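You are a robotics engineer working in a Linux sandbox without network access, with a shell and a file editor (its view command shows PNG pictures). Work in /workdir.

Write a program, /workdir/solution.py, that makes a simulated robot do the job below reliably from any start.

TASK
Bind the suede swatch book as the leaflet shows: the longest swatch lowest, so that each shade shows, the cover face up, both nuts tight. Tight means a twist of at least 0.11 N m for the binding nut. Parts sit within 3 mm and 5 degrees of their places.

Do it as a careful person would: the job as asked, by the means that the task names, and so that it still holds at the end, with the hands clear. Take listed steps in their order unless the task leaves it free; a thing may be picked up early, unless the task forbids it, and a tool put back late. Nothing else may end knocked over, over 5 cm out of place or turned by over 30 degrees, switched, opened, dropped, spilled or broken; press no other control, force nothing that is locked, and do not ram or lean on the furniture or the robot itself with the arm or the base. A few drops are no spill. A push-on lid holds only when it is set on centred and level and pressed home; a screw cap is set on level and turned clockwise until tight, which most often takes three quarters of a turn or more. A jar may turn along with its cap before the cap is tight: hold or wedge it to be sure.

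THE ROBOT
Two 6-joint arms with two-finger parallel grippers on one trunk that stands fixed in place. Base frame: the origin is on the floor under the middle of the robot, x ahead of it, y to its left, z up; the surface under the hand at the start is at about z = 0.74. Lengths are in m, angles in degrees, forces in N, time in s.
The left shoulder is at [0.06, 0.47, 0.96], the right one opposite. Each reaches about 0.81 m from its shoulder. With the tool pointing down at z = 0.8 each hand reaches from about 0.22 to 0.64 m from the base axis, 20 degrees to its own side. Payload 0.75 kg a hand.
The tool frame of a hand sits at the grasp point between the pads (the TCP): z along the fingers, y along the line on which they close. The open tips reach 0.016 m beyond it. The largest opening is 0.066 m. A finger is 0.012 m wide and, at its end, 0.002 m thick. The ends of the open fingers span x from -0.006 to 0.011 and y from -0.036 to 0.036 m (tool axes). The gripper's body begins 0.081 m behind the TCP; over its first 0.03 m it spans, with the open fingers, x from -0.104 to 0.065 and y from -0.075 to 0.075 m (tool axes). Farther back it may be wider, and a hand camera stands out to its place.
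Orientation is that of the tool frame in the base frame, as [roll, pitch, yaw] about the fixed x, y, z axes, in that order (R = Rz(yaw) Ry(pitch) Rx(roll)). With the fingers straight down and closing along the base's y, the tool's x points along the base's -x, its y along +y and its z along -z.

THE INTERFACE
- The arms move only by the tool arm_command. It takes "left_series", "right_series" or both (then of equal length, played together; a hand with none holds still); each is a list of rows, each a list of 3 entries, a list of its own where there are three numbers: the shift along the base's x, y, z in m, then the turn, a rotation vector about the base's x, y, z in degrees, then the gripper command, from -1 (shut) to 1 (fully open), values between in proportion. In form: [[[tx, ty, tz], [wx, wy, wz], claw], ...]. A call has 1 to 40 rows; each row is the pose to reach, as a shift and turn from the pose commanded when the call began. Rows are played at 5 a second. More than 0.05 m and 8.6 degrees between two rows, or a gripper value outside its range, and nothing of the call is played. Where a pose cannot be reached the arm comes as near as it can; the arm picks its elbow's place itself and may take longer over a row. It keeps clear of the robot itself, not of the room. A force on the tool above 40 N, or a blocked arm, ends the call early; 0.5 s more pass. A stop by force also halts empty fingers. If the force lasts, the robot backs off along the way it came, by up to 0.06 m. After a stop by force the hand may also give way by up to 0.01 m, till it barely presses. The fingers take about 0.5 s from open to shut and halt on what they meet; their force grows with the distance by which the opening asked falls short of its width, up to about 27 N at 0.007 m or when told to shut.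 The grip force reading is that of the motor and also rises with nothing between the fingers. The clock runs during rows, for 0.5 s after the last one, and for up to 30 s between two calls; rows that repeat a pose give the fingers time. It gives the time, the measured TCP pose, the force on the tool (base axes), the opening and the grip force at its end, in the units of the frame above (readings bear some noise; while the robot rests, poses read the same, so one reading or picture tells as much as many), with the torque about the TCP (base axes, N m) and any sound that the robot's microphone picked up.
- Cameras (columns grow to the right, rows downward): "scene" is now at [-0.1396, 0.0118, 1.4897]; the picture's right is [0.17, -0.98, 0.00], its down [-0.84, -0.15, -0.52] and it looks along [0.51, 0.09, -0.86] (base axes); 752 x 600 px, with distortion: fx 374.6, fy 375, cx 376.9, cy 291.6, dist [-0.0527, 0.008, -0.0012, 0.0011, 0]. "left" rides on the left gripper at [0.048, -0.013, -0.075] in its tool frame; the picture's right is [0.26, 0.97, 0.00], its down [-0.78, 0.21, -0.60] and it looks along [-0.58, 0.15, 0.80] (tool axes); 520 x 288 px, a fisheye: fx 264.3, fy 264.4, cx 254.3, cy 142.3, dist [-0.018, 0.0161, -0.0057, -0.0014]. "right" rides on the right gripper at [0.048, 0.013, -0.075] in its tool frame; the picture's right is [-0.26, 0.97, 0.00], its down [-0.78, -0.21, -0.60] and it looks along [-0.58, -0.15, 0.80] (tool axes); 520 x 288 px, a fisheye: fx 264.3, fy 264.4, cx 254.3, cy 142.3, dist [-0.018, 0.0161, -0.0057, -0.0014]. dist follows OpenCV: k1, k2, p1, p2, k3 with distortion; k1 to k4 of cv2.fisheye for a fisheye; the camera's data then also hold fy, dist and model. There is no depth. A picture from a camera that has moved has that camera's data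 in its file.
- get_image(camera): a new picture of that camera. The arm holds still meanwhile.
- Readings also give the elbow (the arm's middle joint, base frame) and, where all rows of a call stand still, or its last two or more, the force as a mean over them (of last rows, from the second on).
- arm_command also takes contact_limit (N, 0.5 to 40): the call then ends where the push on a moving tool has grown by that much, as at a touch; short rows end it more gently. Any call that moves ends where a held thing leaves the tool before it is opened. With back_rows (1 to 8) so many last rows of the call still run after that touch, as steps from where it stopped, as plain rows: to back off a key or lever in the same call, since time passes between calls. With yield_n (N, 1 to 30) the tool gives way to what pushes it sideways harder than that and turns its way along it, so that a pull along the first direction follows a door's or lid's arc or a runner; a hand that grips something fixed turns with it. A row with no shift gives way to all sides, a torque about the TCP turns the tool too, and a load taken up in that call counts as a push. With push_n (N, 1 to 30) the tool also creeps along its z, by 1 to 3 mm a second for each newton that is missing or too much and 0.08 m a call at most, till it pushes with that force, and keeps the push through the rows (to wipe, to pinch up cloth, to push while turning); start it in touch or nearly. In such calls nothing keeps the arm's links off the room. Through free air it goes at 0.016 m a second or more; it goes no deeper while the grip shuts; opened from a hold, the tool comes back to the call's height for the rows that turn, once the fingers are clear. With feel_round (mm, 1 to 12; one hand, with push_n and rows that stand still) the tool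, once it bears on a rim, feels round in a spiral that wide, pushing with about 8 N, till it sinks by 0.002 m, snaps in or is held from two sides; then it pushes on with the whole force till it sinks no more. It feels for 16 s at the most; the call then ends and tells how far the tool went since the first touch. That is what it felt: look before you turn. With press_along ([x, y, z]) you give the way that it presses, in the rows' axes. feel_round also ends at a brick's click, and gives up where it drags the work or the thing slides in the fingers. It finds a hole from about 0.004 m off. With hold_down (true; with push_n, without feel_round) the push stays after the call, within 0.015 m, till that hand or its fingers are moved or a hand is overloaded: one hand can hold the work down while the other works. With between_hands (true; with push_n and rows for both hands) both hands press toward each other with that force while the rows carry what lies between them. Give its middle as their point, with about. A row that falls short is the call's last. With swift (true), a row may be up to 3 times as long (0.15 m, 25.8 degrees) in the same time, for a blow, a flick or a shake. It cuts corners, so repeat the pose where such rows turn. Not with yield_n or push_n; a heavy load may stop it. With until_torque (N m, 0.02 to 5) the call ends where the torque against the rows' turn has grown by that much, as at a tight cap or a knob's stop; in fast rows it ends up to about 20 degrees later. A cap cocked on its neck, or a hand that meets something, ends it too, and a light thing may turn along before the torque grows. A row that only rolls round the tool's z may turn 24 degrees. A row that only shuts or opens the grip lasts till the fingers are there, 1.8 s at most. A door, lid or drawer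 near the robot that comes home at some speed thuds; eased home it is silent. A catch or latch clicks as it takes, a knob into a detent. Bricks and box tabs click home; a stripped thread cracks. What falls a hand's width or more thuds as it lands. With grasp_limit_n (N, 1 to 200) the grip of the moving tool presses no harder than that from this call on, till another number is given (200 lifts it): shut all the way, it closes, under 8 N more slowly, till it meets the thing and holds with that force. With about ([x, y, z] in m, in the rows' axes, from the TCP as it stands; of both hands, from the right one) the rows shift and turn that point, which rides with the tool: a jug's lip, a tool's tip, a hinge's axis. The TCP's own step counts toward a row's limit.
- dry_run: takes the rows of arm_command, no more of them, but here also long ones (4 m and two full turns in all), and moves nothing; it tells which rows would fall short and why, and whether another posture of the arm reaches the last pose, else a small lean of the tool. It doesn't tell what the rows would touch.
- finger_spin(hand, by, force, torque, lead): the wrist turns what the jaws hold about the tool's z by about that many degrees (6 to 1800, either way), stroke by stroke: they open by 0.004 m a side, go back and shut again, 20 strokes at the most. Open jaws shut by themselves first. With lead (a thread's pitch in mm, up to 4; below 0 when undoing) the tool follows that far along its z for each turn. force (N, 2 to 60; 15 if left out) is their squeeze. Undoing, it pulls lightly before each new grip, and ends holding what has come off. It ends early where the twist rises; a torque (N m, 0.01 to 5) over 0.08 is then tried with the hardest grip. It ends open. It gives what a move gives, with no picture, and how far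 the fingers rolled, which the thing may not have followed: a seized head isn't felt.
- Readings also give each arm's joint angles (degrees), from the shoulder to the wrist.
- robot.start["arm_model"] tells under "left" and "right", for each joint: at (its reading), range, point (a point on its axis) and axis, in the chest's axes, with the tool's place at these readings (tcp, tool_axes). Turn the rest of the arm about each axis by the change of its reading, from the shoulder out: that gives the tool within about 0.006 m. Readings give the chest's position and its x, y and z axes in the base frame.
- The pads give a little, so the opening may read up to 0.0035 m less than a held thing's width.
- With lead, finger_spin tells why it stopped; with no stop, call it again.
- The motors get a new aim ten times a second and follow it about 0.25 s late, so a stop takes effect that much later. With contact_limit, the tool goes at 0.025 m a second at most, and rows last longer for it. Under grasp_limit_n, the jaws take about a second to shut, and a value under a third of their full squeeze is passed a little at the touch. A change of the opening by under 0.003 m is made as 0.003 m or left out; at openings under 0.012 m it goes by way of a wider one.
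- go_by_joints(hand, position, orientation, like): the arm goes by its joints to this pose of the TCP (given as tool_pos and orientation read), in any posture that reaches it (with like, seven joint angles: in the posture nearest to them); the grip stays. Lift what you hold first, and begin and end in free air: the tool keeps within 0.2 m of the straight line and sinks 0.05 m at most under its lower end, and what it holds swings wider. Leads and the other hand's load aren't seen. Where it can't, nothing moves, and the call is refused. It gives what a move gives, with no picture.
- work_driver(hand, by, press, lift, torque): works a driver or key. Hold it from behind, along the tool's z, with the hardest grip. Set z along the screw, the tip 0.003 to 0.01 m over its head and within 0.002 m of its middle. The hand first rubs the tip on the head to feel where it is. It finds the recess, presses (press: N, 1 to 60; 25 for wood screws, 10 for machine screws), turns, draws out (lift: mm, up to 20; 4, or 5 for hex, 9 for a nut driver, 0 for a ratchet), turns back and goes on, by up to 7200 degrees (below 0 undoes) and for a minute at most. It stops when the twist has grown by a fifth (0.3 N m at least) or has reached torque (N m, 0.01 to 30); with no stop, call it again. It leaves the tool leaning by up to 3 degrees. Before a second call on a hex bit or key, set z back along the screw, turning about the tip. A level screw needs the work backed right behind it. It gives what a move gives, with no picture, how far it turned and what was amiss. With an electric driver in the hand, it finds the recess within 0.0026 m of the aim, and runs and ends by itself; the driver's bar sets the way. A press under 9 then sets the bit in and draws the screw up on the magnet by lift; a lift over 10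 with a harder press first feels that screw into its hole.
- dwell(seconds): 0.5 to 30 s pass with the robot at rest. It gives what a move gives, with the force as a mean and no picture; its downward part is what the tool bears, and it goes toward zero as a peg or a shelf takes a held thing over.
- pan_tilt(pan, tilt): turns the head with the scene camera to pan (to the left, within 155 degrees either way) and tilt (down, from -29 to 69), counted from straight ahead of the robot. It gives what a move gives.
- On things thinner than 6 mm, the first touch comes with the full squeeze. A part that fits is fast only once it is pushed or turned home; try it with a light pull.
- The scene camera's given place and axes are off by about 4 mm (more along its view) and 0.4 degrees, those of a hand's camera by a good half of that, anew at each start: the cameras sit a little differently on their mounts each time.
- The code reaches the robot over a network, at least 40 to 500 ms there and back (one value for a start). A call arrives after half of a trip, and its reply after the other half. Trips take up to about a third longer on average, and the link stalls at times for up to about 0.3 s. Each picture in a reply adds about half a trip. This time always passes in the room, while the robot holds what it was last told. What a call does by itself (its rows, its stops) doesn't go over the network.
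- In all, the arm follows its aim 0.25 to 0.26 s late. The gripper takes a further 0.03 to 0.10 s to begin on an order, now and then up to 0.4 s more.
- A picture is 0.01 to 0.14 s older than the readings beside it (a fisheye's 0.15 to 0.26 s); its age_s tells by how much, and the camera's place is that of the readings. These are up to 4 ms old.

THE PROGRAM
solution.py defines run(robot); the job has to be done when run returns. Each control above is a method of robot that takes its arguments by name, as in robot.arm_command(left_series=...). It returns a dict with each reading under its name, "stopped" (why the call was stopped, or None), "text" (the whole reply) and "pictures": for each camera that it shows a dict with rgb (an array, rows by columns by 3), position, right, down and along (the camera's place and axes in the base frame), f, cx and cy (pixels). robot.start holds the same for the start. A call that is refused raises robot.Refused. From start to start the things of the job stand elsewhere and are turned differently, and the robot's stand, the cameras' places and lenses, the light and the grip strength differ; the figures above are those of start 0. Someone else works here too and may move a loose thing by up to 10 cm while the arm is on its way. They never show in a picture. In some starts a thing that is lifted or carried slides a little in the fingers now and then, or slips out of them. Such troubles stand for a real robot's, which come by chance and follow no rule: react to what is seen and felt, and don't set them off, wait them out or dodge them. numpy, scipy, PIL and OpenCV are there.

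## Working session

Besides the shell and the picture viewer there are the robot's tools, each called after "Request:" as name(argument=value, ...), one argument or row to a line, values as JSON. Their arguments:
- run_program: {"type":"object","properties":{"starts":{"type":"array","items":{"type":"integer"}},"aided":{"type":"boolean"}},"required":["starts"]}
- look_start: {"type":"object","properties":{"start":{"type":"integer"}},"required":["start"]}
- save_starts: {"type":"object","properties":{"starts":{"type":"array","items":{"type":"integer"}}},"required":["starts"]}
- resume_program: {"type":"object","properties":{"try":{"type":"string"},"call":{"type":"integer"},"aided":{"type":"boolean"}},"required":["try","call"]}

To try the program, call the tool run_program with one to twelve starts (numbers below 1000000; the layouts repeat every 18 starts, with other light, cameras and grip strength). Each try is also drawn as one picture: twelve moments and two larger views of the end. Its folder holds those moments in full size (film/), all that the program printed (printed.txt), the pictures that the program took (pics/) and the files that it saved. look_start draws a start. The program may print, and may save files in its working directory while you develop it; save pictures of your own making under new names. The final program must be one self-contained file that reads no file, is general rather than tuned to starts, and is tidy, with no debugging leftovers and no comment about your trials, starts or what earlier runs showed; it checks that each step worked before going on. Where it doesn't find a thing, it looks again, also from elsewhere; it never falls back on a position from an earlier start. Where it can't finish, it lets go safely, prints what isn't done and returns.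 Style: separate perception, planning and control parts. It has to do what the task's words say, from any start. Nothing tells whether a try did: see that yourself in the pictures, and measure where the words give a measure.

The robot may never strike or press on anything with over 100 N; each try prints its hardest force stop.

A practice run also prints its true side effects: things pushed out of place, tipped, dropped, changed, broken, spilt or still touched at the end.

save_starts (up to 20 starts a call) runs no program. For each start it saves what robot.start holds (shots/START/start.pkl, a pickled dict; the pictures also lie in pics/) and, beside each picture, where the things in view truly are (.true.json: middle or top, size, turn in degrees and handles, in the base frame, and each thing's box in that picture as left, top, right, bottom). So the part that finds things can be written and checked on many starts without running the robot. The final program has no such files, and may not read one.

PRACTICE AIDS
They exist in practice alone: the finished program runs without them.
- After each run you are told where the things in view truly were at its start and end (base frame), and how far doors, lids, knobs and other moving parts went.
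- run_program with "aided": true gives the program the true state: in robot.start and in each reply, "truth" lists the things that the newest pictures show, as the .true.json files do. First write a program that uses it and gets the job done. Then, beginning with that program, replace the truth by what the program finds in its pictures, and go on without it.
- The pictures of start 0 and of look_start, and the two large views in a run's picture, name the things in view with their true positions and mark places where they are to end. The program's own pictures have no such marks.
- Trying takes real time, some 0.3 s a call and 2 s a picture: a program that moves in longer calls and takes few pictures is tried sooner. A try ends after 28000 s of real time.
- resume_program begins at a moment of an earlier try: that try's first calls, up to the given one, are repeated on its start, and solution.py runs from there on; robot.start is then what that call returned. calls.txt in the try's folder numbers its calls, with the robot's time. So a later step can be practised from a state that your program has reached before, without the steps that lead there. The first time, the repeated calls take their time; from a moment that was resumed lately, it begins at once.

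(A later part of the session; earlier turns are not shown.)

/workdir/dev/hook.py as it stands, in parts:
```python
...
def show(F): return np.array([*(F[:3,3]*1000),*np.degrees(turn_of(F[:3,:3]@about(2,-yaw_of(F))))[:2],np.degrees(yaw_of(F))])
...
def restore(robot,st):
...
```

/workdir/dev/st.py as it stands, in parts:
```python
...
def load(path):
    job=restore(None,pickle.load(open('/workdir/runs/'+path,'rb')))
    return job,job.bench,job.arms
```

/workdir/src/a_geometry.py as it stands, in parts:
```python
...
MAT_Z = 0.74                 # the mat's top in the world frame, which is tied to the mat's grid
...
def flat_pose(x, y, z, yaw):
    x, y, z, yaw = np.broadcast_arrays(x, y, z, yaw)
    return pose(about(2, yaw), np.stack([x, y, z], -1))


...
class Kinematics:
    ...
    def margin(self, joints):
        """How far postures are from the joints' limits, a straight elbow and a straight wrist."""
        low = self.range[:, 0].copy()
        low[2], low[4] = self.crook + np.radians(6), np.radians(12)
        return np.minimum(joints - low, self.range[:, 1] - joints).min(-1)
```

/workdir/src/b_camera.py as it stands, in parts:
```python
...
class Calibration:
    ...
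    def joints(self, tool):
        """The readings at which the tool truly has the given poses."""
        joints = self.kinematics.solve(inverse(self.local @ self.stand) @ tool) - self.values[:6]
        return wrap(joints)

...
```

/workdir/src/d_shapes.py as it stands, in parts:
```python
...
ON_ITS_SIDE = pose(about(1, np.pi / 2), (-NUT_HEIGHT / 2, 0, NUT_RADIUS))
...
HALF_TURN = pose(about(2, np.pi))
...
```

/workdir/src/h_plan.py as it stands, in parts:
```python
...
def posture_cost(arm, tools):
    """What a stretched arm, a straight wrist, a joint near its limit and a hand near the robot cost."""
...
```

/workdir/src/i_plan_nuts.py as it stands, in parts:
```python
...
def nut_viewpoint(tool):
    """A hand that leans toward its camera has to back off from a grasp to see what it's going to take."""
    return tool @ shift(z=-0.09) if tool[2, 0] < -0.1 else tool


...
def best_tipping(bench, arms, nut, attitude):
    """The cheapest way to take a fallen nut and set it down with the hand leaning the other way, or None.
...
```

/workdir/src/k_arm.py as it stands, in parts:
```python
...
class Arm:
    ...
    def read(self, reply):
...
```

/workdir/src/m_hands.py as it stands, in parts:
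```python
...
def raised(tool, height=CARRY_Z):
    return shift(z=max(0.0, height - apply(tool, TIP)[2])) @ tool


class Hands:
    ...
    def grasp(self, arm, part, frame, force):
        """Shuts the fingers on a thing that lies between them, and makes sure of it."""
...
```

View /tmp/a.png

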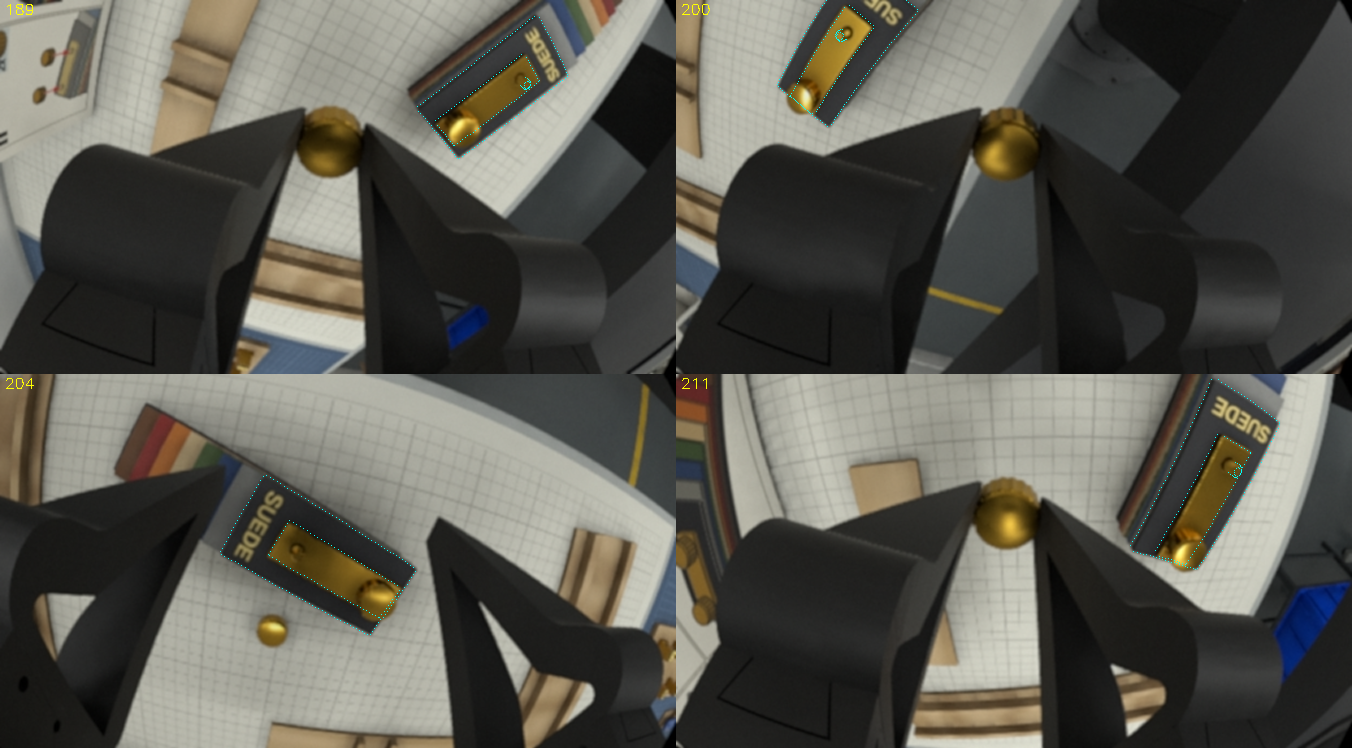

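```bash
cd /workdir/dev && cat st.py; ls ../runs/063_start226/*.pkl; cat > t77.py <<'EOF'
from lib import *
exec(open('hook.py').read().split('JOB=[None]')[0].split('def dump')[1].join(['def dump','']))
job=restore(None,pickle.load(open(sorted(glob.glob('/workdir/runs/063_start226/af1*.pkl'))[1],'rb'))); b=job.bench; b.nuts=[]
for a in job.arms: a.shunned=[]
for yaw in (129,132,134):
    nut=flat_pose(.313,.095,MAT_Z,np.radians(yaw)); t=best_tipping(b,job.arms,nut,ON_ITS_SIDE) or best_tipping(b,job.arms,nut@HALF_TURN,ON_ITS_SIDE); a=t.arm
    print(a.side,show(t.nut),'leans',np.degrees(np.arcsin([t.grasp[2,0],t.end[2,0]])))
    for name,T in (('grasp',t.nut@t.grasp),('view',raised(nut_viewpoint(t.nut@t.grasp))),('raised',raised(t.nut@t.grasp)),('end',t.goal@t.end),('end raised',raised(t.goal@t.end))):
        j=a.calibration.joints(T); print('  ',name,np.degrees(j),'margin %.2f'%a.kin.margin(j),posture_cost(a,T))
EOF
python t77.py; grep -n "def margin" -A5 ../src/a_geometry.py; grep -n "def pose" -A12 ../src/a_geometry.py; grep -n "raised(" ../src/*.py
```

```text
from lib import *
src=open('/workdir/dev/hook.py').read()
exec(src[src.index('def restore'):src.index('JOB=[None]')])
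def load(path):
    job=restore(None,pickle.load(open('/workdir/runs/'+path,'rb')))
    return job,job.bench,job.arms
../runs/063_start226/af1034.pkl
../runs/063_start226/af1070.pkl
../runs/063_start226/af1120.pkl
../runs/063_start226/af1171.pkl
../runs/063_start226/af1213.pkl
../runs/063_start226/af1268.pkl
../runs/063_start226/af1320.pkl
../runs/063_start226/log.pkl
../runs/063_start226/st_bindbeige.pkl
../runs/063_start226/st_bindbinding.pkl
../runs/063_start226/st_bindblue.pkl
../runs/063_start226/st_bindbrown.pkl
../runs/063_start226/st_bindfront.pkl
../runs/063_start226/st_bindgreen.pkl
../runs/063_start226/st_bindgrey.pkl
../runs/063_start226/st_bindorange.pkl
../runs/063_start226/st_bindred.pkl
../runs/063_start226/st_fasten0.pkl
../runs/063_start226/st_fasten1.pkl
left [ 313.00   95.00  740.00    0.00    0.00  129.00] leans [ 40.00 -35.00]
   grasp [  58.55   29.95  130.21 -167.65   19.46   -3.46] margin 0.13 7.704790338132789
   view [  58.58   16.59  131.00 -147.50    7.81  -24.12] margin -0.07 inf
   raised [  58.58   16.59  131.00 -147.50    7.81  -24.12] margin -0.07 inf
   end [  27.31   33.32  114.51   49.22   46.60 -129.19] margin 0.60 0.0
   end raised [  27.33   22.54  114.48   42.76   53.90 -118.91] margin 0.73 0.0
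left [ 313.00   95.00  740.00    0.00    0.00  132.00] leans [ 40.00 -35.00]
   grasp [  59.91   30.04  129.94 -159.56   19.77   -7.72] margin 0.14 7.341987396322564
   view [  59.94   16.74  130.73 -132.58    9.29  -35.51] margin -0.05 inf
   raised [  59.94   16.74  130.73 -132.58    9.29  -35.51] margin -0.05 inf
   end [  27.31   33.32  114.51   49.22   46.60 -129.19] margin 0.60 0.0
   end raised [  27.33   22.54  114.48   42.76   53.90 -118.91] margin 0.73 0.0
left [ 313.00   95.00  740.00    0.00    0.00  134.00] leans [ 40.00 -35.00]
   grasp [  60.80   30.12  129.70 -154.25   20.05  -10.49] margin 0.14 7.037789782614569
   view [  60.83   16.87  130.49 -124.66   10.48  -41.09] margin -0.03 inf
   raised [  60.83   16.87  130.49 -124.66   10.48  -41.09] margin -0.03 inf
   end [  27.31   33.32  114.51   49.22   46.60 -129.19] margin 0.60 0.0
   end raised [  27.33   22.54  114.48   42.76   53.90 -118.91] margin 0.73 0.0
179:    def margin(self, joints):
180-        """How far postures are from the joints' limits, a straight elbow and a straight wrist."""
181-        low = self.range[:, 0].copy()
182-        low[2], low[4] = self.crook + np.radians(6), np.radians(12)
183-        return np.minimum(joints - low, self.range[:, 1] - joints).min(-1)
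47:def pose(rotation=np.eye(3), position=(0, 0, 0)):
48-    rotation, position = np.asarray(rotation, float), np.asarray(position, float)
49-    out = np.zeros(np.broadcast_shapes(rotation.shape[:-2], position.shape[:-1]) + (4, 4))
50-    out[..., :3, :3], out[..., :3, 3], out[..., 3, 3] = rotation, position, 1
51-    return out
52-
53-
54-def flat_pose(x, y, z, yaw):
55-    x, y, z, yaw = np.broadcast_arrays(x, y, z, yaw)
56-    return pose(about(2, yaw), np.stack([x, y, z], -1))
57-
58-
59-def shift(x=0.0, y=0.0, z=0.0):
../src/m_hands.py:17:def raised(tool, height=CARRY_Z):
../src/m_hands.py:43:        goal = raised(arm.tool)
../src/m_hands.py:69:        arm.sweep(needed(best_way(self.bench, arm, raised(tool)), 'there is no way for the %s arm' % arm.side))
```

```bash
cd /workdir && ls src && wc -l src/*.py && cat src/o_nuts.py
```

```text
a_geometry.py
b_camera.py
c_fit.py
d_shapes.py
e_survey.py
f_locate.py
h_plan.py
i_plan_nuts.py
k_arm.py
m_hands.py
n_flats.py
o_nuts.py
p_job.py
   183 src/a_geometry.py
   261 src/b_camera.py
   118 src/c_fit.py
   182 src/d_shapes.py
   217 src/e_survey.py
   149 src/f_locate.py
   376 src/h_plan.py
   250 src/i_plan_nuts.py
   229 src/k_arm.py
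   174 src/m_hands.py
    97 src/n_flats.py
   190 src/o_nuts.py
   215 src/p_job.py
  2641 total


# ======================================================================================
# Control: nuts
# ======================================================================================

PITCH = 0.001
NUT_SEAT = top_of(PLATE) + 0.0007        # the height in the book at which a nut begins to clamp
ENOUGH_TWIST, AMPLE_TWIST = 0.17, 0.24   # N m; the 0.11 asked for, with margins for the errors of the reading
RUNNING_GRIP = pose(UPRIGHT, (0, 0, 0.0195))             # a nut in the tool's frame: on the wrist's axis,
WRENCHING_GRIP = pose(UPRIGHT, (0.0045, 0, 0.0178))      # or deep in the middle of the pads


class NutWork:
    def __init__(self, hands):
        self.hands, self.bench = hands, hands.bench

    def hold_book(self, hold):
        """Presses shut fingers on the swatches' tails, so that the book can't turn along with a nut."""
        arm, tool, tip = hold.holder, self.bench.book @ hold.pose, shift(*TIP)
        arm.jaws(0, FIRM_GRIP)
        self.hands.travel(arm, tool)
        arm.line(shift(z=0.02) @ tool, 0.006)
        arm.look()
        self.hands.lower(arm, tool @ tip, tip, (0.01, 0.004, 0))
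        arm.bear_down(10)
        self.hands.working, self.hands.holding = None, arm
        self.bench.holder = arm_blocks(arm, arm.tool)
        self._check_hold(hold, arm.reply)

    def _check_hold(self, hold, reply):
        hold.holder.read(reply)
        miss = apply(self.bench.book @ hold.pose, TIP) - apply(hold.holder.tool, TIP)
        if np.linalg.norm(miss[:2]) > 0.015 or not -0.004 < miss[2] < 0.008:
            raise Setback('the %s hand does not rest on the book' % hold.holder.side)

    def _reach_for(self, arm, nut, grasp, find):
        """Brings the open fingers down beside a nut on the mat; gives its frame."""
        arm.jaws(NUT.width + SPARE)
        self.hands.travel(arm, nut_viewpoint(nut @ grasp))
        frame = needed(find(arm.look(), nut, 0.018), 'the nut is not where it was')
        for _ in range(4):
            arm.line(shift(z=0.018) @ frame @ grasp, 0.006)
            frame = needed(find(arm.look(), frame, 0), 'the nut has moved')
            miss = self.hands.lower(arm, frame, inverse(grasp), (0.009, 0.004, 0))
            along, across = np.abs(miss[:3] @ arm.tool[:3, :2])
            if along < 0.0015 and across < 0.003 and abs(miss[2]) < 0.002:
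                arm.relax()
                return frame
        raise Setback('the fingers do not get down beside the nut')

    def take(self, arm, nut, grasp):
        self.hands.grasp(arm, NUT, self._reach_for(arm, nut, grasp, find_nut), FIRM_GRIP)
        self.bench.forget(nut)

    def _examine(self, guess):
        """The attitude and the level frame of a nut near guess on the mat, or None."""
        found = find_any_nut(self.hands.close_views(guess[:3, 3]), guess)
        viewpoint = found and found[0] is ON_ITS_SIDE and end_viewpoint(self.bench, self.hands.arms, found[1])
        if not viewpoint:
            return found
        arm, tool = viewpoint
        arm.jaws(Arm.OPENING)
        self.hands.travel(arm, tool)
        return ON_ITS_SIDE, right_way_round(arm.look(), found[1])

    def _tip_over(self, attitude, tipping):
        arm = tipping.arm
        self._reach_for(arm, tipping.nut, tipping.grasp, functools.partial(find_resting, attitude=attitude))
        arm.jaws(0, FIRM_GRIP)
        if not arm.grips(NUT):
            raise Setback('the fingers have missed the fallen nut')
        arm.held = NUT, inverse(tipping.end)
        self.hands.lay_down(arm, tipping.goal)

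    def stand_up(self, nut):
        """Looks closely at a nut on the mat: one that has fallen is stood up, one that isn't there is forgotten."""
        bench, arms = self.bench, self.hands.arms
        for _ in range(6):
            found = self._examine(nut)
            bench.forget(nut)
            if found is None:
                return
            attitude, frame = found
            if attitude is STANDING:
                bench.note(NUT, frame)
                return
            tipping = (best_tipping(bench, arms, frame, attitude)
                       or best_tipping(bench, arms, frame @ HALF_TURN, attitude))      # the long way round
            self._tip_over(attitude, needed(tipping, 'a fallen nut is out of reach'))
            nut = bench.nuts[-1]
        raise Setback('a fallen nut does not stand up')

    def _enter_post(self, hold, post):
        """Lowers the nut in the hand onto a post; says whether that has gone into its bore."""
        arm = hold.turner
        tip = at_roll(arm, self.bench.post_tip(post), arm.held[1], hold.first)
        for attempt in range(5):
            arm.line(shift(z=0.02) @ tip @ inverse(arm.held[1]), 0.006)
            nut = self.hands.check_held(arm) if attempt == 0 else arm.held[1]
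            if np.linalg.norm(self.hands.lower(arm, tip, nut, (0.011, 0.006, 0.002))[:2]) < 0.0008 + 0.0001 * attempt:
                break
        arm.glide(shift(z=-0.003) @ tip, nut, learn=False)
        return (arm.tool @ nut)[2, 3] < tip[2, 3] - 0.0013

    def start_on_post(self, hold, post):
        """Sets the nut in the hand on a post and gives it its first stroke."""
        arm, bench = hold.turner, self.bench
        for _ in range(5):
            over_post = at_roll(arm, bench.post_tip(post), arm.held[1], hold.first) @ inverse(arm.held[1])
            self.hands.travel(arm, side_viewpoint(bench, arm, over_post))
            self.hands.sight_book([arm.look()], 0.016)
            if self._enter_post(hold, post):
                break
        else:
            raise Setback('the nut does not go onto the post')
        bench.capped[post], arm.held = POST_HEIGHT - 0.0025, None
        arm.bear_down(7)
        arm.roll(hold.last - arm.aim[5])
        self.hands.let_go(arm, NUT)

    def return_to_post(self, hold, post):
        """Brings the open hand over a nut that is on its post already."""
        arm = hold.turner
        arm.jaws(NUT.width + SPARE)
        tool = at_roll(arm, self.bench.post_tip(post), RUNNING_GRIP, hold.first) @ inverse(RUNNING_GRIP)
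        self.hands.travel(arm, tool)
        self.hands.sight_book([arm.look()], 0.016)

    def _wind_back(self, hold, post, nut):
        """Lifts the open hand, rolls it back for a new stroke, and sees on the way how far the nut has got."""
        arm, views = hold.turner, []
        arm.line(shift(z=0.008) @ at_roll(arm, nut, RUNNING_GRIP, arm.joints[5]) @ inverse(RUNNING_GRIP), 0.003)
        for roll in (max(hold.last, hold.first - np.pi), hold.first):
            arm.roll(roll - arm.aim[5])
            views.append(arm.look())
        self.hands.sight_book(views, 0.008)
        self._check_hold(hold, arm.reply)
        nut = needed(find_nut_on_post(views, self.bench.post_tip(post)), 'the nut is not seen on its post')
        self.bench.capped[post] = nut[2, 3] - MAT_Z
        return nut

    @staticmethod
    def _grip(arm, nut, point, force):
        goal = nut @ pose(about(2, yaw_of(arm.tool @ point)))
        arm.glide(shift(z=0.003) @ goal, point)
        for _ in range(5):
            arm.glide(goal, point, learn=False)
            if np.abs(gap(goal, arm.tool @ point)[:3]).max() < 0.001:
                break
        arm.relax()
        arm.jaws(0, force)
        if not arm.grips(NUT):
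            raise Setback('the fingers have missed the nut')

    def _wrench(self, hold, nut, idle):
        """One stroke with the hardest grip, in short steps. Gives the greatest twist that two steps running had."""
        arm, twists, peak, strained = hold.turner, [0.0], 0.0, 0
        for _ in range(3):
            arm.roll(np.radians(-3))
            idle.append(arm.twist)
        self._grip(arm, nut, WRENCHING_GRIP, HARDEST_GRIP)
        while arm.aim[5] > hold.last and strained < 18:
            arm.roll(np.radians(-5 if strained or twists[-1] > 0.05 else -10), WRENCHING_GRIP)
            twists.append(arm.twist - np.median(idle))
            peak = max(peak, np.mean(twists[-2:]))
            strained += peak > 0.09
            slipping = peak >= ENOUGH_TWIST and np.mean(twists[-2:]) < peak - 0.05
            if peak >= AMPLE_TWIST or slipping:
                break
        return peak

    def tighten(self, hold, post):
        """Runs the nut on a post down until it's seen on its seat and has taken ample twist, or enough twice."""
        arm, idle, twists = hold.turner, [], [0.0, 0.0]
        advance = PITCH * (hold.first - hold.last) / (2 * np.pi)
        nut = shift(*(self.bench.book @ shift(HOLE_X[post], 0, self.bench.capped[post]))[:3, 3])
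        for _ in range(int(0.011 / advance)):
            nut = self._wind_back(hold, post, nut)
            left = self.bench.capped[post] - NUT_SEAT
            if left < 0.0015 and (twists[-1] >= AMPLE_TWIST or min(twists[-2:]) >= ENOUGH_TWIST):
                return
            if left > advance + 0.0005:
                self._grip(arm, nut, RUNNING_GRIP, FIRM_GRIP)
                arm.bear_down(7 if left > 0.004 else 3)
                arm.roll(hold.last - arm.aim[5])
            else:
                twists.append(self._wrench(hold, nut, idle))
            self.hands.let_go(arm, NUT)
        raise Setback('the nut does not get tight')
```

```bash
cd /workdir && cat src/i_plan_nuts.py src/m_hands.py
```

```text
# ======================================================================================
# Planning: the nuts, and a place for the book at which all of the job can be done
# ======================================================================================

UPRIGHT = np.diag([1.0, -1, -1])         # the axes of a hand that points straight down


def upright_cost(arm, places):
    """The cost of a hand that points straight down at the given places, whichever way it's rolled."""
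    outward = np.arctan2(*(places - arm.kin.shoulder)[..., 1::-1].T).T
    return np.minimum(*(posture_cost(arm, pose(about(2, outward + yaw) @ UPRIGHT, places)) for yaw in (0, np.pi)))


def at_roll(arm, frame, point, roll):
    """The frame turned about its z so that the hand which brings point there has the given roll."""
    frames = frame @ pose(about(2, np.arange(180) * np.pi / 90))
    return frames[np.argmin(np.abs(arm.calibration.joints(frames @ inverse(point))[:, 5] - roll))]


def swept_points(arm, tip):
    """Rolls of an upright hand over a post's tip, and points of that hand and its forearm for each."""
    tools = tip @ pose(about(2, np.arange(36) * np.pi / 18) @ UPRIGHT, (0, 0, 0.012))
    rolls = arm.calibration.joints(tools)[:, 5]
    order = [index for index in np.argsort(rolls) if abs(rolls[index]) <= STROKE / 2]
    forearm = apply(forearm_frame(arm, tools[order[0]]),
                    lattice_of([-0.035, 0.035], [-0.035, 0.035], np.linspace(0, arm.kin.fore, 8)))
    return rolls[order], np.array([np.vstack([apply(tools[index], BODY), forearm]) for index in order])


def free_stroke(blocks, rolls, points):
    """The first and the last roll of the longest clockwise stroke that keeps clear of the blocks."""
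    room = np.minimum(clearance(blocks, points), clearance(blocks, points + [0, 0, 0.03]))
    edges = np.flatnonzero(np.diff(np.concatenate([[0], room > 0.015, [0]]))).reshape(-1, 2)
    low, high = max(edges, key=lambda run: run[1] - run[0], default=(0, 1))
    return rolls[high - 1], rolls[low]


def holding_poses():
    """Poses, in the book's frame, of shut fingers on a swatch's tail, and how little each is liked."""
    yaw, lean, cant = np.radians(lattice_of(np.arange(0, 360, 22.5), [-35, -20, 0, 20, 30], [-30, 0, 30])).T
    z = top_of(SWATCHES[1]) + 0.005 * np.abs(np.sin(lean))
    return hand_pose(SWATCHES[1].tail - 0.006, 0, z, yaw, lean, cant), (lean / 0.7) ** 2 + (cant / 0.5) ** 2


def best_hold(bench, arms, post):
    """The cheapest way for one arm to hold the book down while the other turns a nut on a post."""
    poses, liking = holding_poses()
    tools, best = bench.book @ poses, SimpleNamespace(cost=np.inf)
    crowding = crowding_cost(bench.blocks(book=False) + bench.book_blocks()[:1], tools, 0)
    for turner, holder in (arms, arms[::-1]):
        costs = (liking + crowding + 0.5 * posture_cost(holder, tools)
                 + 3 * upright_cost(turner, bench.post_tip(post)[None, :3, 3] + [0, 0, 0.015]))
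        if costs.min() == np.inf:
            continue
        rolls, points = swept_points(turner, bench.post_tip(post))
        for index in np.argsort(costs):
            if costs[index] >= best.cost:
                break
            blocks = arm_blocks(holder, tools[index])
            first, last = free_stroke(bench.tall_blocks() + blocks, rolls, points)
            cost = costs[index] + over(last - first, -STROKE, 1.5) + over(last - first, -2.3, 0.15)
            if cost < best.cost:
                best = SimpleNamespace(cost=cost, turner=turner, holder=holder, pose=poses[index], blocks=blocks,
                                       first=first, last=last)
    return best


def nut_grasps(lean):
    """Grasps of a nut from all round, in its frame. An upright hand has the nut close to its own axis."""
    yaw, off = np.arange(24) * np.pi / 12, 0 if lean else 0.003
    return hand_pose(off * np.cos(yaw), off * np.sin(yaw), 0.002 + 0.005 * abs(np.sin(lean)), yaw, lean)


def nut_viewpoint(tool):
    """A hand that leans toward its camera has to back off from a grasp to see what it's going to take."""
    return tool @ shift(z=-0.09) if tool[2, 0] < -0.1 else tool


def best_nut_grasp(bench, arm, nut, lean=0.0, without=None):
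    """The cheapest (cost, grasp) of a nut that stands on the mat."""
    grasps = nut_grasps(lean)
    cost = (0.5 * posture_cost(arm, nut @ grasps) + (lean / 0.5) ** 2 + over(-lean, 0.2, 0.2)
            + crowding_cost(bench.blocks(nut if without is None else without), nut @ grasps, NUT.width + SPARE))
    if bench.holder:
        cost += np.max([crowding_cost(bench.holder, shift(z=height) @ nut @ grasps, NUT.width + SPARE)
                        for height in (0.02, 0.04, 0.06, 0.08)], 0) * 3
    return cost.min(), grasps[np.argmin(cost)]


def free_places(bench, nut):
    """Places on the mat where a nut could stand, and what the lack of room round each costs."""
    places = lattice_of(np.arange(0.28, 0.56, 0.015), np.arange(-0.2, 0.42, 0.015), [MAT_Z])
    room = clearance(bench.blocks(nut), places[:, None] + [0, 0, 0.003])
    free = bench.on_table(places) & (room > 0.03)
    return places[free], over(-room[free], -0.045, 0.01)


def nut_spots(bench, hold, nut):
    """Free frames on the mat from which the turning arm can take a nut while the book is held, with their costs."""
    places, tightness = free_places(bench, nut)
    able = np.isfinite(upright_cost(hold.turner, places + [0, 0, 0.02]))
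    held = bench.with_holder(hold.blocks)
    spots = [(cost + best_nut_grasp(held, hold.turner, shift(*place), without=nut)[0], shift(*place))
             for place, cost in zip(places[able], tightness[able])]
    return sorted(spots, key=lambda spot: spot[0])


def best_nut_staging(bench, arms, hold, nut):
    """The cheapest (cost, arm, grasp, goal) that brings a nut within reach of the turning arm."""
    best, spots = (np.inf, None, None, None), nut_spots(bench, hold, nut)
    for arm in arms:
        for lean in np.radians([0, 15, 30, -20, -40]):
            taking, grasp = best_nut_grasp(bench, arm, nut, lean)
            for again, spot in spots:
                cost = taking + again + np.linalg.norm((spot - nut)[:2, 3]) / 0.15
                if cost < best[0] and np.isfinite(posture_cost(arm, spot @ nut_grasps(lean))).any():
                    placing, last = best_nut_grasp(bench, arm, spot, lean, without=nut)
                    if cost + placing < best[0]:
                        best = cost + placing, arm, grasp, spot @ last @ inverse(grasp)
    return best


def end_viewpoint(bench, arms, nut):
    """An arm, and a pose of it for a look at one end of a nut that lies on its side; or None."""
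    yaws = lattice_of([0, np.pi], [-0.4, 0, 0.4]).sum(1)
    tools = nut @ hand_pose(0.085 * np.cos(yaws), 0.085 * np.sin(yaws), CARRY_Z - MAT_Z, yaws)
    costs = np.array([posture_cost(arm, tools) for arm in arms]) + crowding_cost(bench.blocks(), tools, Arm.OPENING)
    arm, index = np.unravel_index(np.argmin(costs), costs.shape)
    return (arms[arm], tools[index]) if np.isfinite(costs.min()) else None


def tipping_grasps(height, yaws, lean):
    """Grasps across the middle of a nut, which is at the given height over a level frame."""
    return hand_pose(0, 0, height, yaws, lean) @ shift(z=0.004)


def best_tipping(bench, arms, nut, attitude):
    """The cheapest way to take a fallen nut and set it down with the hand leaning the other way, or None.

    Let go like that, a nut that was on its side settles on its base, and one that was on its head on its side.
    """
    lying, around = attitude is ON_ITS_SIDE, np.arange(12) * np.pi / 6
    blocks, opening = bench.blocks(), NUT.width + SPARE
    places, tightness = free_places(bench, None)
    spots = pose(position=places)
    liking = tightness + np.linalg.norm(places - nut[:3, 3], axis=1) / 0.1 + over(-places[:, 0], -0.35, 0.025)
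    pairs = np.radians([(-35, 55), (-35, 40), (-20, 55)] + lying * [(-25, 35), (-10, 50)])
    best, least = None, HOPELESS
    for arm, (first, last) in itertools.product(arms, np.vstack([pairs, pairs[:, ::-1]])):
        short = np.pi / 2 - abs(last - first)
        tilt = short if lying else np.pi / 2 + short
        yaws = [0 if last > first else np.pi] if lying else around
        grasps = tipping_grasps(NUT_RADIUS if lying else NUT_HEIGHT / 2 + 0.002, yaws, first)
        taking = 0.5 * posture_cost(arm, nut @ grasps) + crowding_cost(blocks, nut @ grasps, opening) + 4 * short
        if taking.min() >= least:
            continue
        ends = tipping_grasps(NUT_RADIUS * np.sin(tilt) + NUT_HEIGHT / 2 * abs(np.cos(tilt)), around, last)
        tools = spots[:, None] @ ends
        placing = liking[:, None] + 0.5 * posture_cost(arm, tools)
        if not lying:        # it has to be taken once more, the same way
            placing += 0.5 * posture_cost(arm, spots[:, None] @ tipping_grasps(NUT_RADIUS, around, first))
        spot, end = np.unravel_index(np.argsort(placing, None)[:150], placing.shape)
        costs = taking.min() + placing[spot, end] + crowding_cost(blocks, tools[spot, end], opening)
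        if costs.min() < least:
            index, least = np.argmin(costs), costs.min()
            best = SimpleNamespace(arm=arm, nut=nut, grasp=grasps[np.argmin(taking)], end=ends[end[index]],
                                   goal=spots[spot[index]])
    return best


def best_set_down(bench, arms, arm):
    """A frame in which an arm can get rid of what it holds, so that it can be taken afresh; or None."""
    part, frame = arm.held
    if part is NUT:
        places, tightness = free_places(bench, None)
        places = pose(position=places[tightness < tightness.min(initial=9) + 1])
        goals = (places[:, None] @ pose(about(2, np.arange(12) * np.pi / 6))).reshape(-1, 4, 4)
    else:
        goals = free_frames(bench, part, book=part is not BOARD)[0]
        goals = np.array(list(goals) + ([] if part is BOARD else free_stands(bench, part))).reshape(-1, 4, 4)
    tools = goals @ inverse(frame)
    costs = posture_cost(arm, tools) + np.linalg.norm((goals - bench.book)[:, :2, 3], axis=1) / 0.15
    if part not in (NUT, BOARD):
        costs += 3 * (goals[:, 2, 3] < part.rest)
    near = np.argsort(costs)[:400]
    costs = costs[near] + crowding_cost(bench.blocks(book=part is not BOARD), tools[near], part.width + SPARE)
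    ranked = [(costs[index], goals[near[index]]) for index in np.argsort(costs)[:12] if np.isfinite(costs[index])]
    if part not in (NUT, BOARD):
        ranked = [(cost + min(best_binding(bench, arms, part, goal)[0], 15), goal) for cost, goal in ranked]
    return min(ranked, key=lambda option: option[0], default=(0, None))[1]


def fastening_costs(arms, books):
    """How awkward it would be to hold the book and turn both nuts, for each of the given frames of the book."""
    poses, liking = holding_poses()
    away = poses[:, 0, 2] < -0.45
    holding = [(liking[away] + 0.5 * posture_cost(arm, books[:, None] @ poses[away])).min(1) for arm in arms]
    total = 0
    for x in HOLE_X:
        tips = (books @ shift(x, 0, POST_HEIGHT + 0.015))[:, :3, 3]
        pairs = [3 * upright_cost(turner, tips) + hold for turner, hold in zip(arms, holding[::-1])]
        total += np.minimum(np.minimum(*pairs), 90)
    return total


def book_costs(bench, arms, books):
    """How awkward the rest of the job would be with the book in each of the given frames, or nudged out of it."""
    total = np.mean([fastening_costs(arms, books @ flat_pose(0, 0, 0, yaw)) for yaw in np.radians([-15, 0, 15])], 0)
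    for part, frame in bench.loose.items():
        grasps, liking = flat_grasps(part, [-0.012, min(part.middle, 0.04)], [0])
        cheapest = np.full(len(books), 14.0)
        for arm in arms:
            ends = [frame, part.reversed(frame)] if part is PLATE else [frame]
            taking = liking + 0.5 * np.min([posture_cost(arm, end @ grasps) for end in ends], 0)
            able = taking < 10
            if able.any():
                placing = posture_cost(arm, seat_of(books, part)[:, None] @ grasps[able])
                cheapest = np.minimum(cheapest, (taking[able] + placing).min(1))
        total += cheapest
    return total


def drift_cost(bench, arms, book):
    """What the holds for both nuts cost at worst, should the book have been nudged out of the given frame by then."""
    closed, costs = copy.copy(bench), []
    closed.top, closed.loose, closed.nuts = PLATE, {}, []
    for yaw in np.radians([-15, 15]):
        closed.book = book @ flat_pose(0, 0, 0, yaw)
        costs.append(sum(best_hold(closed, arms, post).cost for post in (0, 1)))
    return min(max(costs), 60) / 4


def better_place_for_board(bench, arms):
    """(arm, grasp, goal) for a move of the bare board that is worth its trouble, or None."""
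    board = bench.book @ shift(z=BOARD.thick)
    frames, room = free_frames(bench, BOARD, book=False)
    books = frames @ shift(z=-BOARD.thick)
    costs = (book_costs(bench, arms, books) + over(-room, -0.025, 0.01)
             + np.linalg.norm((books - board)[:, :2, 3], axis=1) / 0.1
             + np.abs(wrap(yaw_of(books) - yaw_of(board))) / 2)
    best, least = None, book_costs(bench, arms, bench.book[None])[0] + drift_cost(bench, arms, bench.book) - 8
    for index in np.argsort(costs)[:40]:
        if costs[index] + 2 < least:
            cost, arm, grasp = best_transfer(bench, arms, BOARD, board, frames[index], book=False)
            total = costs[index] + drift_cost(bench, arms, books[index]) if cost < 11 else np.inf
            if total < least:
                best, least = (arm, grasp, frames[index]), total
    return best


# ======================================================================================
# Control: getting about, looking round, and what is done with any part
# ======================================================================================

EDGE_GRIP, FIRM_GRIP, HARDEST_GRIP = 14, 25, 200         # N
HEAD_VIEWS = (10, 52), (-10, 50), (30, 50)               # pan and tilt


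def needed(found, what):
    if found is None:
        raise Setback(what)
    return found


def raised(tool, height=CARRY_Z):
    return shift(z=max(0.0, height - apply(tool, TIP)[2])) @ tool


class Hands:
    """Both arms at the bench. One works at a time, while the other waits out of the way."""

    def __init__(self, robot):
        self.robot, self.bench = robot, Bench()
        lattice = Lattice()
        self.arms = [Arm(robot, side, lattice) for side in ('left', 'right')]
        self.head_error = np.eye(4)
        self.working = self.holding = None
        for arm, partner in (self.arms, self.arms[::-1]):
            arm.partner = partner
        for arm in self.arms:
            arm.jump(arm.kin.solve(self._rest_pose(arm)))

    # ---- getting about

    @staticmethod
    def _rest_pose(arm):
        return hand_pose(*(arm.kin.shoulder + [0.18, 0, 0.075]), np.pi)

    def rise(self, arm):
        """Straight up to where the hand can travel; what it holds is eased off its support."""
        goal = raised(arm.tool)
        if arm.held and goal[2, 3] > arm.tool[2, 3] + 0.018:
            arm.line(shift(z=0.012) @ arm.tool, 0.003)
        if goal[2, 3] > arm.tool[2, 3] + 0.006:
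            arm.line(goal, 0.008)
        if not arm.aim_known:
            arm.jump(arm.joints)

    def _park_working(self):
        if self.working:
            self.travel(self.working, self._rest_pose(self.working))
            self.working = None

    def park(self):
        """Takes both arms out of the way, the one that holds the book last."""
        self._park_working()
        if self.holding:
            self.working, self.holding, self.bench.holder = self.holding, None, []
            self.working.relax()
            self._park_working()

    def travel(self, arm, tool):
        if self.working is not arm:
            self._park_working()
            self.working = arm
        self.rise(arm)
        arm.sweep(needed(best_way(self.bench, arm, raised(tool)), 'there is no way for the %s arm' % arm.side))

    def lower(self, arm, target, point, heights):
        """Lets a frame that rides on the tool down onto the target by stages; gives what it still lacks."""
        for height in heights:
            arm.glide(shift(z=height) @ target, point)
        return gap(shift(z=heights[-1]) @ target, arm.tool @ point)

    # ---- looking round

    def calibrate(self, arm):
        """Looks at the mat's grid in several postures, and at the fingers, to learn the arm's errors."""
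        side = np.sign(arm.kin.shoulder[1])
        middle, views, mounted = 0.075 + 0.095 * side, [], False
        postures = (0.36, 0.865, 180, 0), (0.4, 0.845, -90, 25), (0.4, 0.845, 90, -10), (0.36, 0.845, 180, -15)
        for across in (0.0, 0.06 * side, 0.12 * side):
            for x, z, yaw, lean in postures:
                self.travel(arm, hand_pose(x, middle + across, z, np.radians(yaw * side), np.radians(lean)))
                views.append(arm.look())
                mounted = mounted or (len(views) >= 3 and arm.measure_mount(views[-3:]))
                if mounted and len(arm.calibration.fixes) >= 4:
                    return
        raise Setback('the %s arm could not be calibrated' % arm.side)

    def surveys(self):
        """Wide pictures of the bench, one after another: by the head, then by each hand from above."""
        self.park()
        for pan, tilt in HEAD_VIEWS:
            self.robot.pan_tilt(pan=pan, tilt=tilt)
            view = View(self.robot.get_image(camera='scene')['pictures']['scene'])
            view.pose = self.head_error @ view.pose
            yield Survey(view, self.bench.leaflet)
        for arm in self.arms:
            for across in (0.25, 0.42):
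                y = arm.kin.shoulder[1] - across * np.sign(arm.kin.shoulder[1])
                self.travel(arm, hand_pose(0.36, y, 0.96, np.pi))
                yield Survey(arm.look(), self.bench.leaflet)

    def close_views(self, place):
        """Two pictures of a place by an open hand, from unlike sides."""
        arm, tools = needed(best_viewpoints(self.bench, self.arms, place), 'no hand gets near enough for a look')
        arm.jaws(Arm.OPENING)
        views = []
        for tool in tools:
            self.travel(arm, tool)
            views.append(arm.look())
        return views

    def sight_book(self, views, reach):
        bench = self.bench
        book = find_book(views, bench.top, bench.book, reach, bench.bare_posts)
        bench.book = needed(book, 'the book is not where it was')

    # ---- what a hand holds

    def check_held(self, arm, guess=None):
        """Sees how the thing lies in the fingers by now."""
        part, frame = arm.held
        view, guess = arm.look(), arm.tool @ frame if guess is None else guess
        if not arm.grips(part):
            raise Setback('the %s is not in the hand' % part.name)
        guess = shift(*-apply(inverse(arm.tool), guess[:3, 3])[1] * arm.tool[:3, 1]) @ guess
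        frame = find_nut(view, guess, 0.003) if part is NUT else find_held(view, part, guess)
        arm.held = part, inverse(arm.tool) @ needed(frame, 'the %s is askew in the hand' % part.name)
        return arm.held[1]

    def grasp(self, arm, part, frame, force):
        """Shuts the fingers on a thing that lies between them, and makes sure of it."""
        arm.held = part, inverse(arm.tool) @ frame
        arm.jaws(0, force)
        try:
            self.check_held(arm, frame)
        except Setback:
            self.let_go(arm, part)
            raise

    def let_go(self, arm, part):
        arm.relax()
        arm.jaws(part.width + SPARE)
        arm.held = None

    def loosen(self):
        """Opens the working hand, unless it carries something."""
        arm = self.working
        if arm and not (arm.held and arm.grips(arm.held[0])):
            if arm.held and arm.held[0] in self.bench.unbound:
                self.bench.note(arm.held[0], levelled(arm.tool @ arm.held[1], arm.held[0].rest))
            arm.held = None
            arm.relax()
            arm.jaws(max(arm.width, NUT.width + SPARE))

    def lay_down(self, arm, goal):
        """Sets the thing in the hand down in the given frame."""
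        part, frame = arm.held
        self.travel(arm, goal @ inverse(frame))
        arm.line(shift(z=0.018) @ goal @ inverse(frame), 0.006)
        try:
            frame = self.check_held(arm)
        except Setback:
            if not arm.grips(part):
                raise
        lowest = apply(goal @ inverse(frame), finger_points(arm.width))[:, 2].min()
        self.lower(arm, shift(z=max(0.0, MAT_Z - lowest)) @ goal, frame, (0.008, 0.003, 0))
        self.let_go(arm, part)
        self.bench.note(part, goal)
        self.rise(arm)
```

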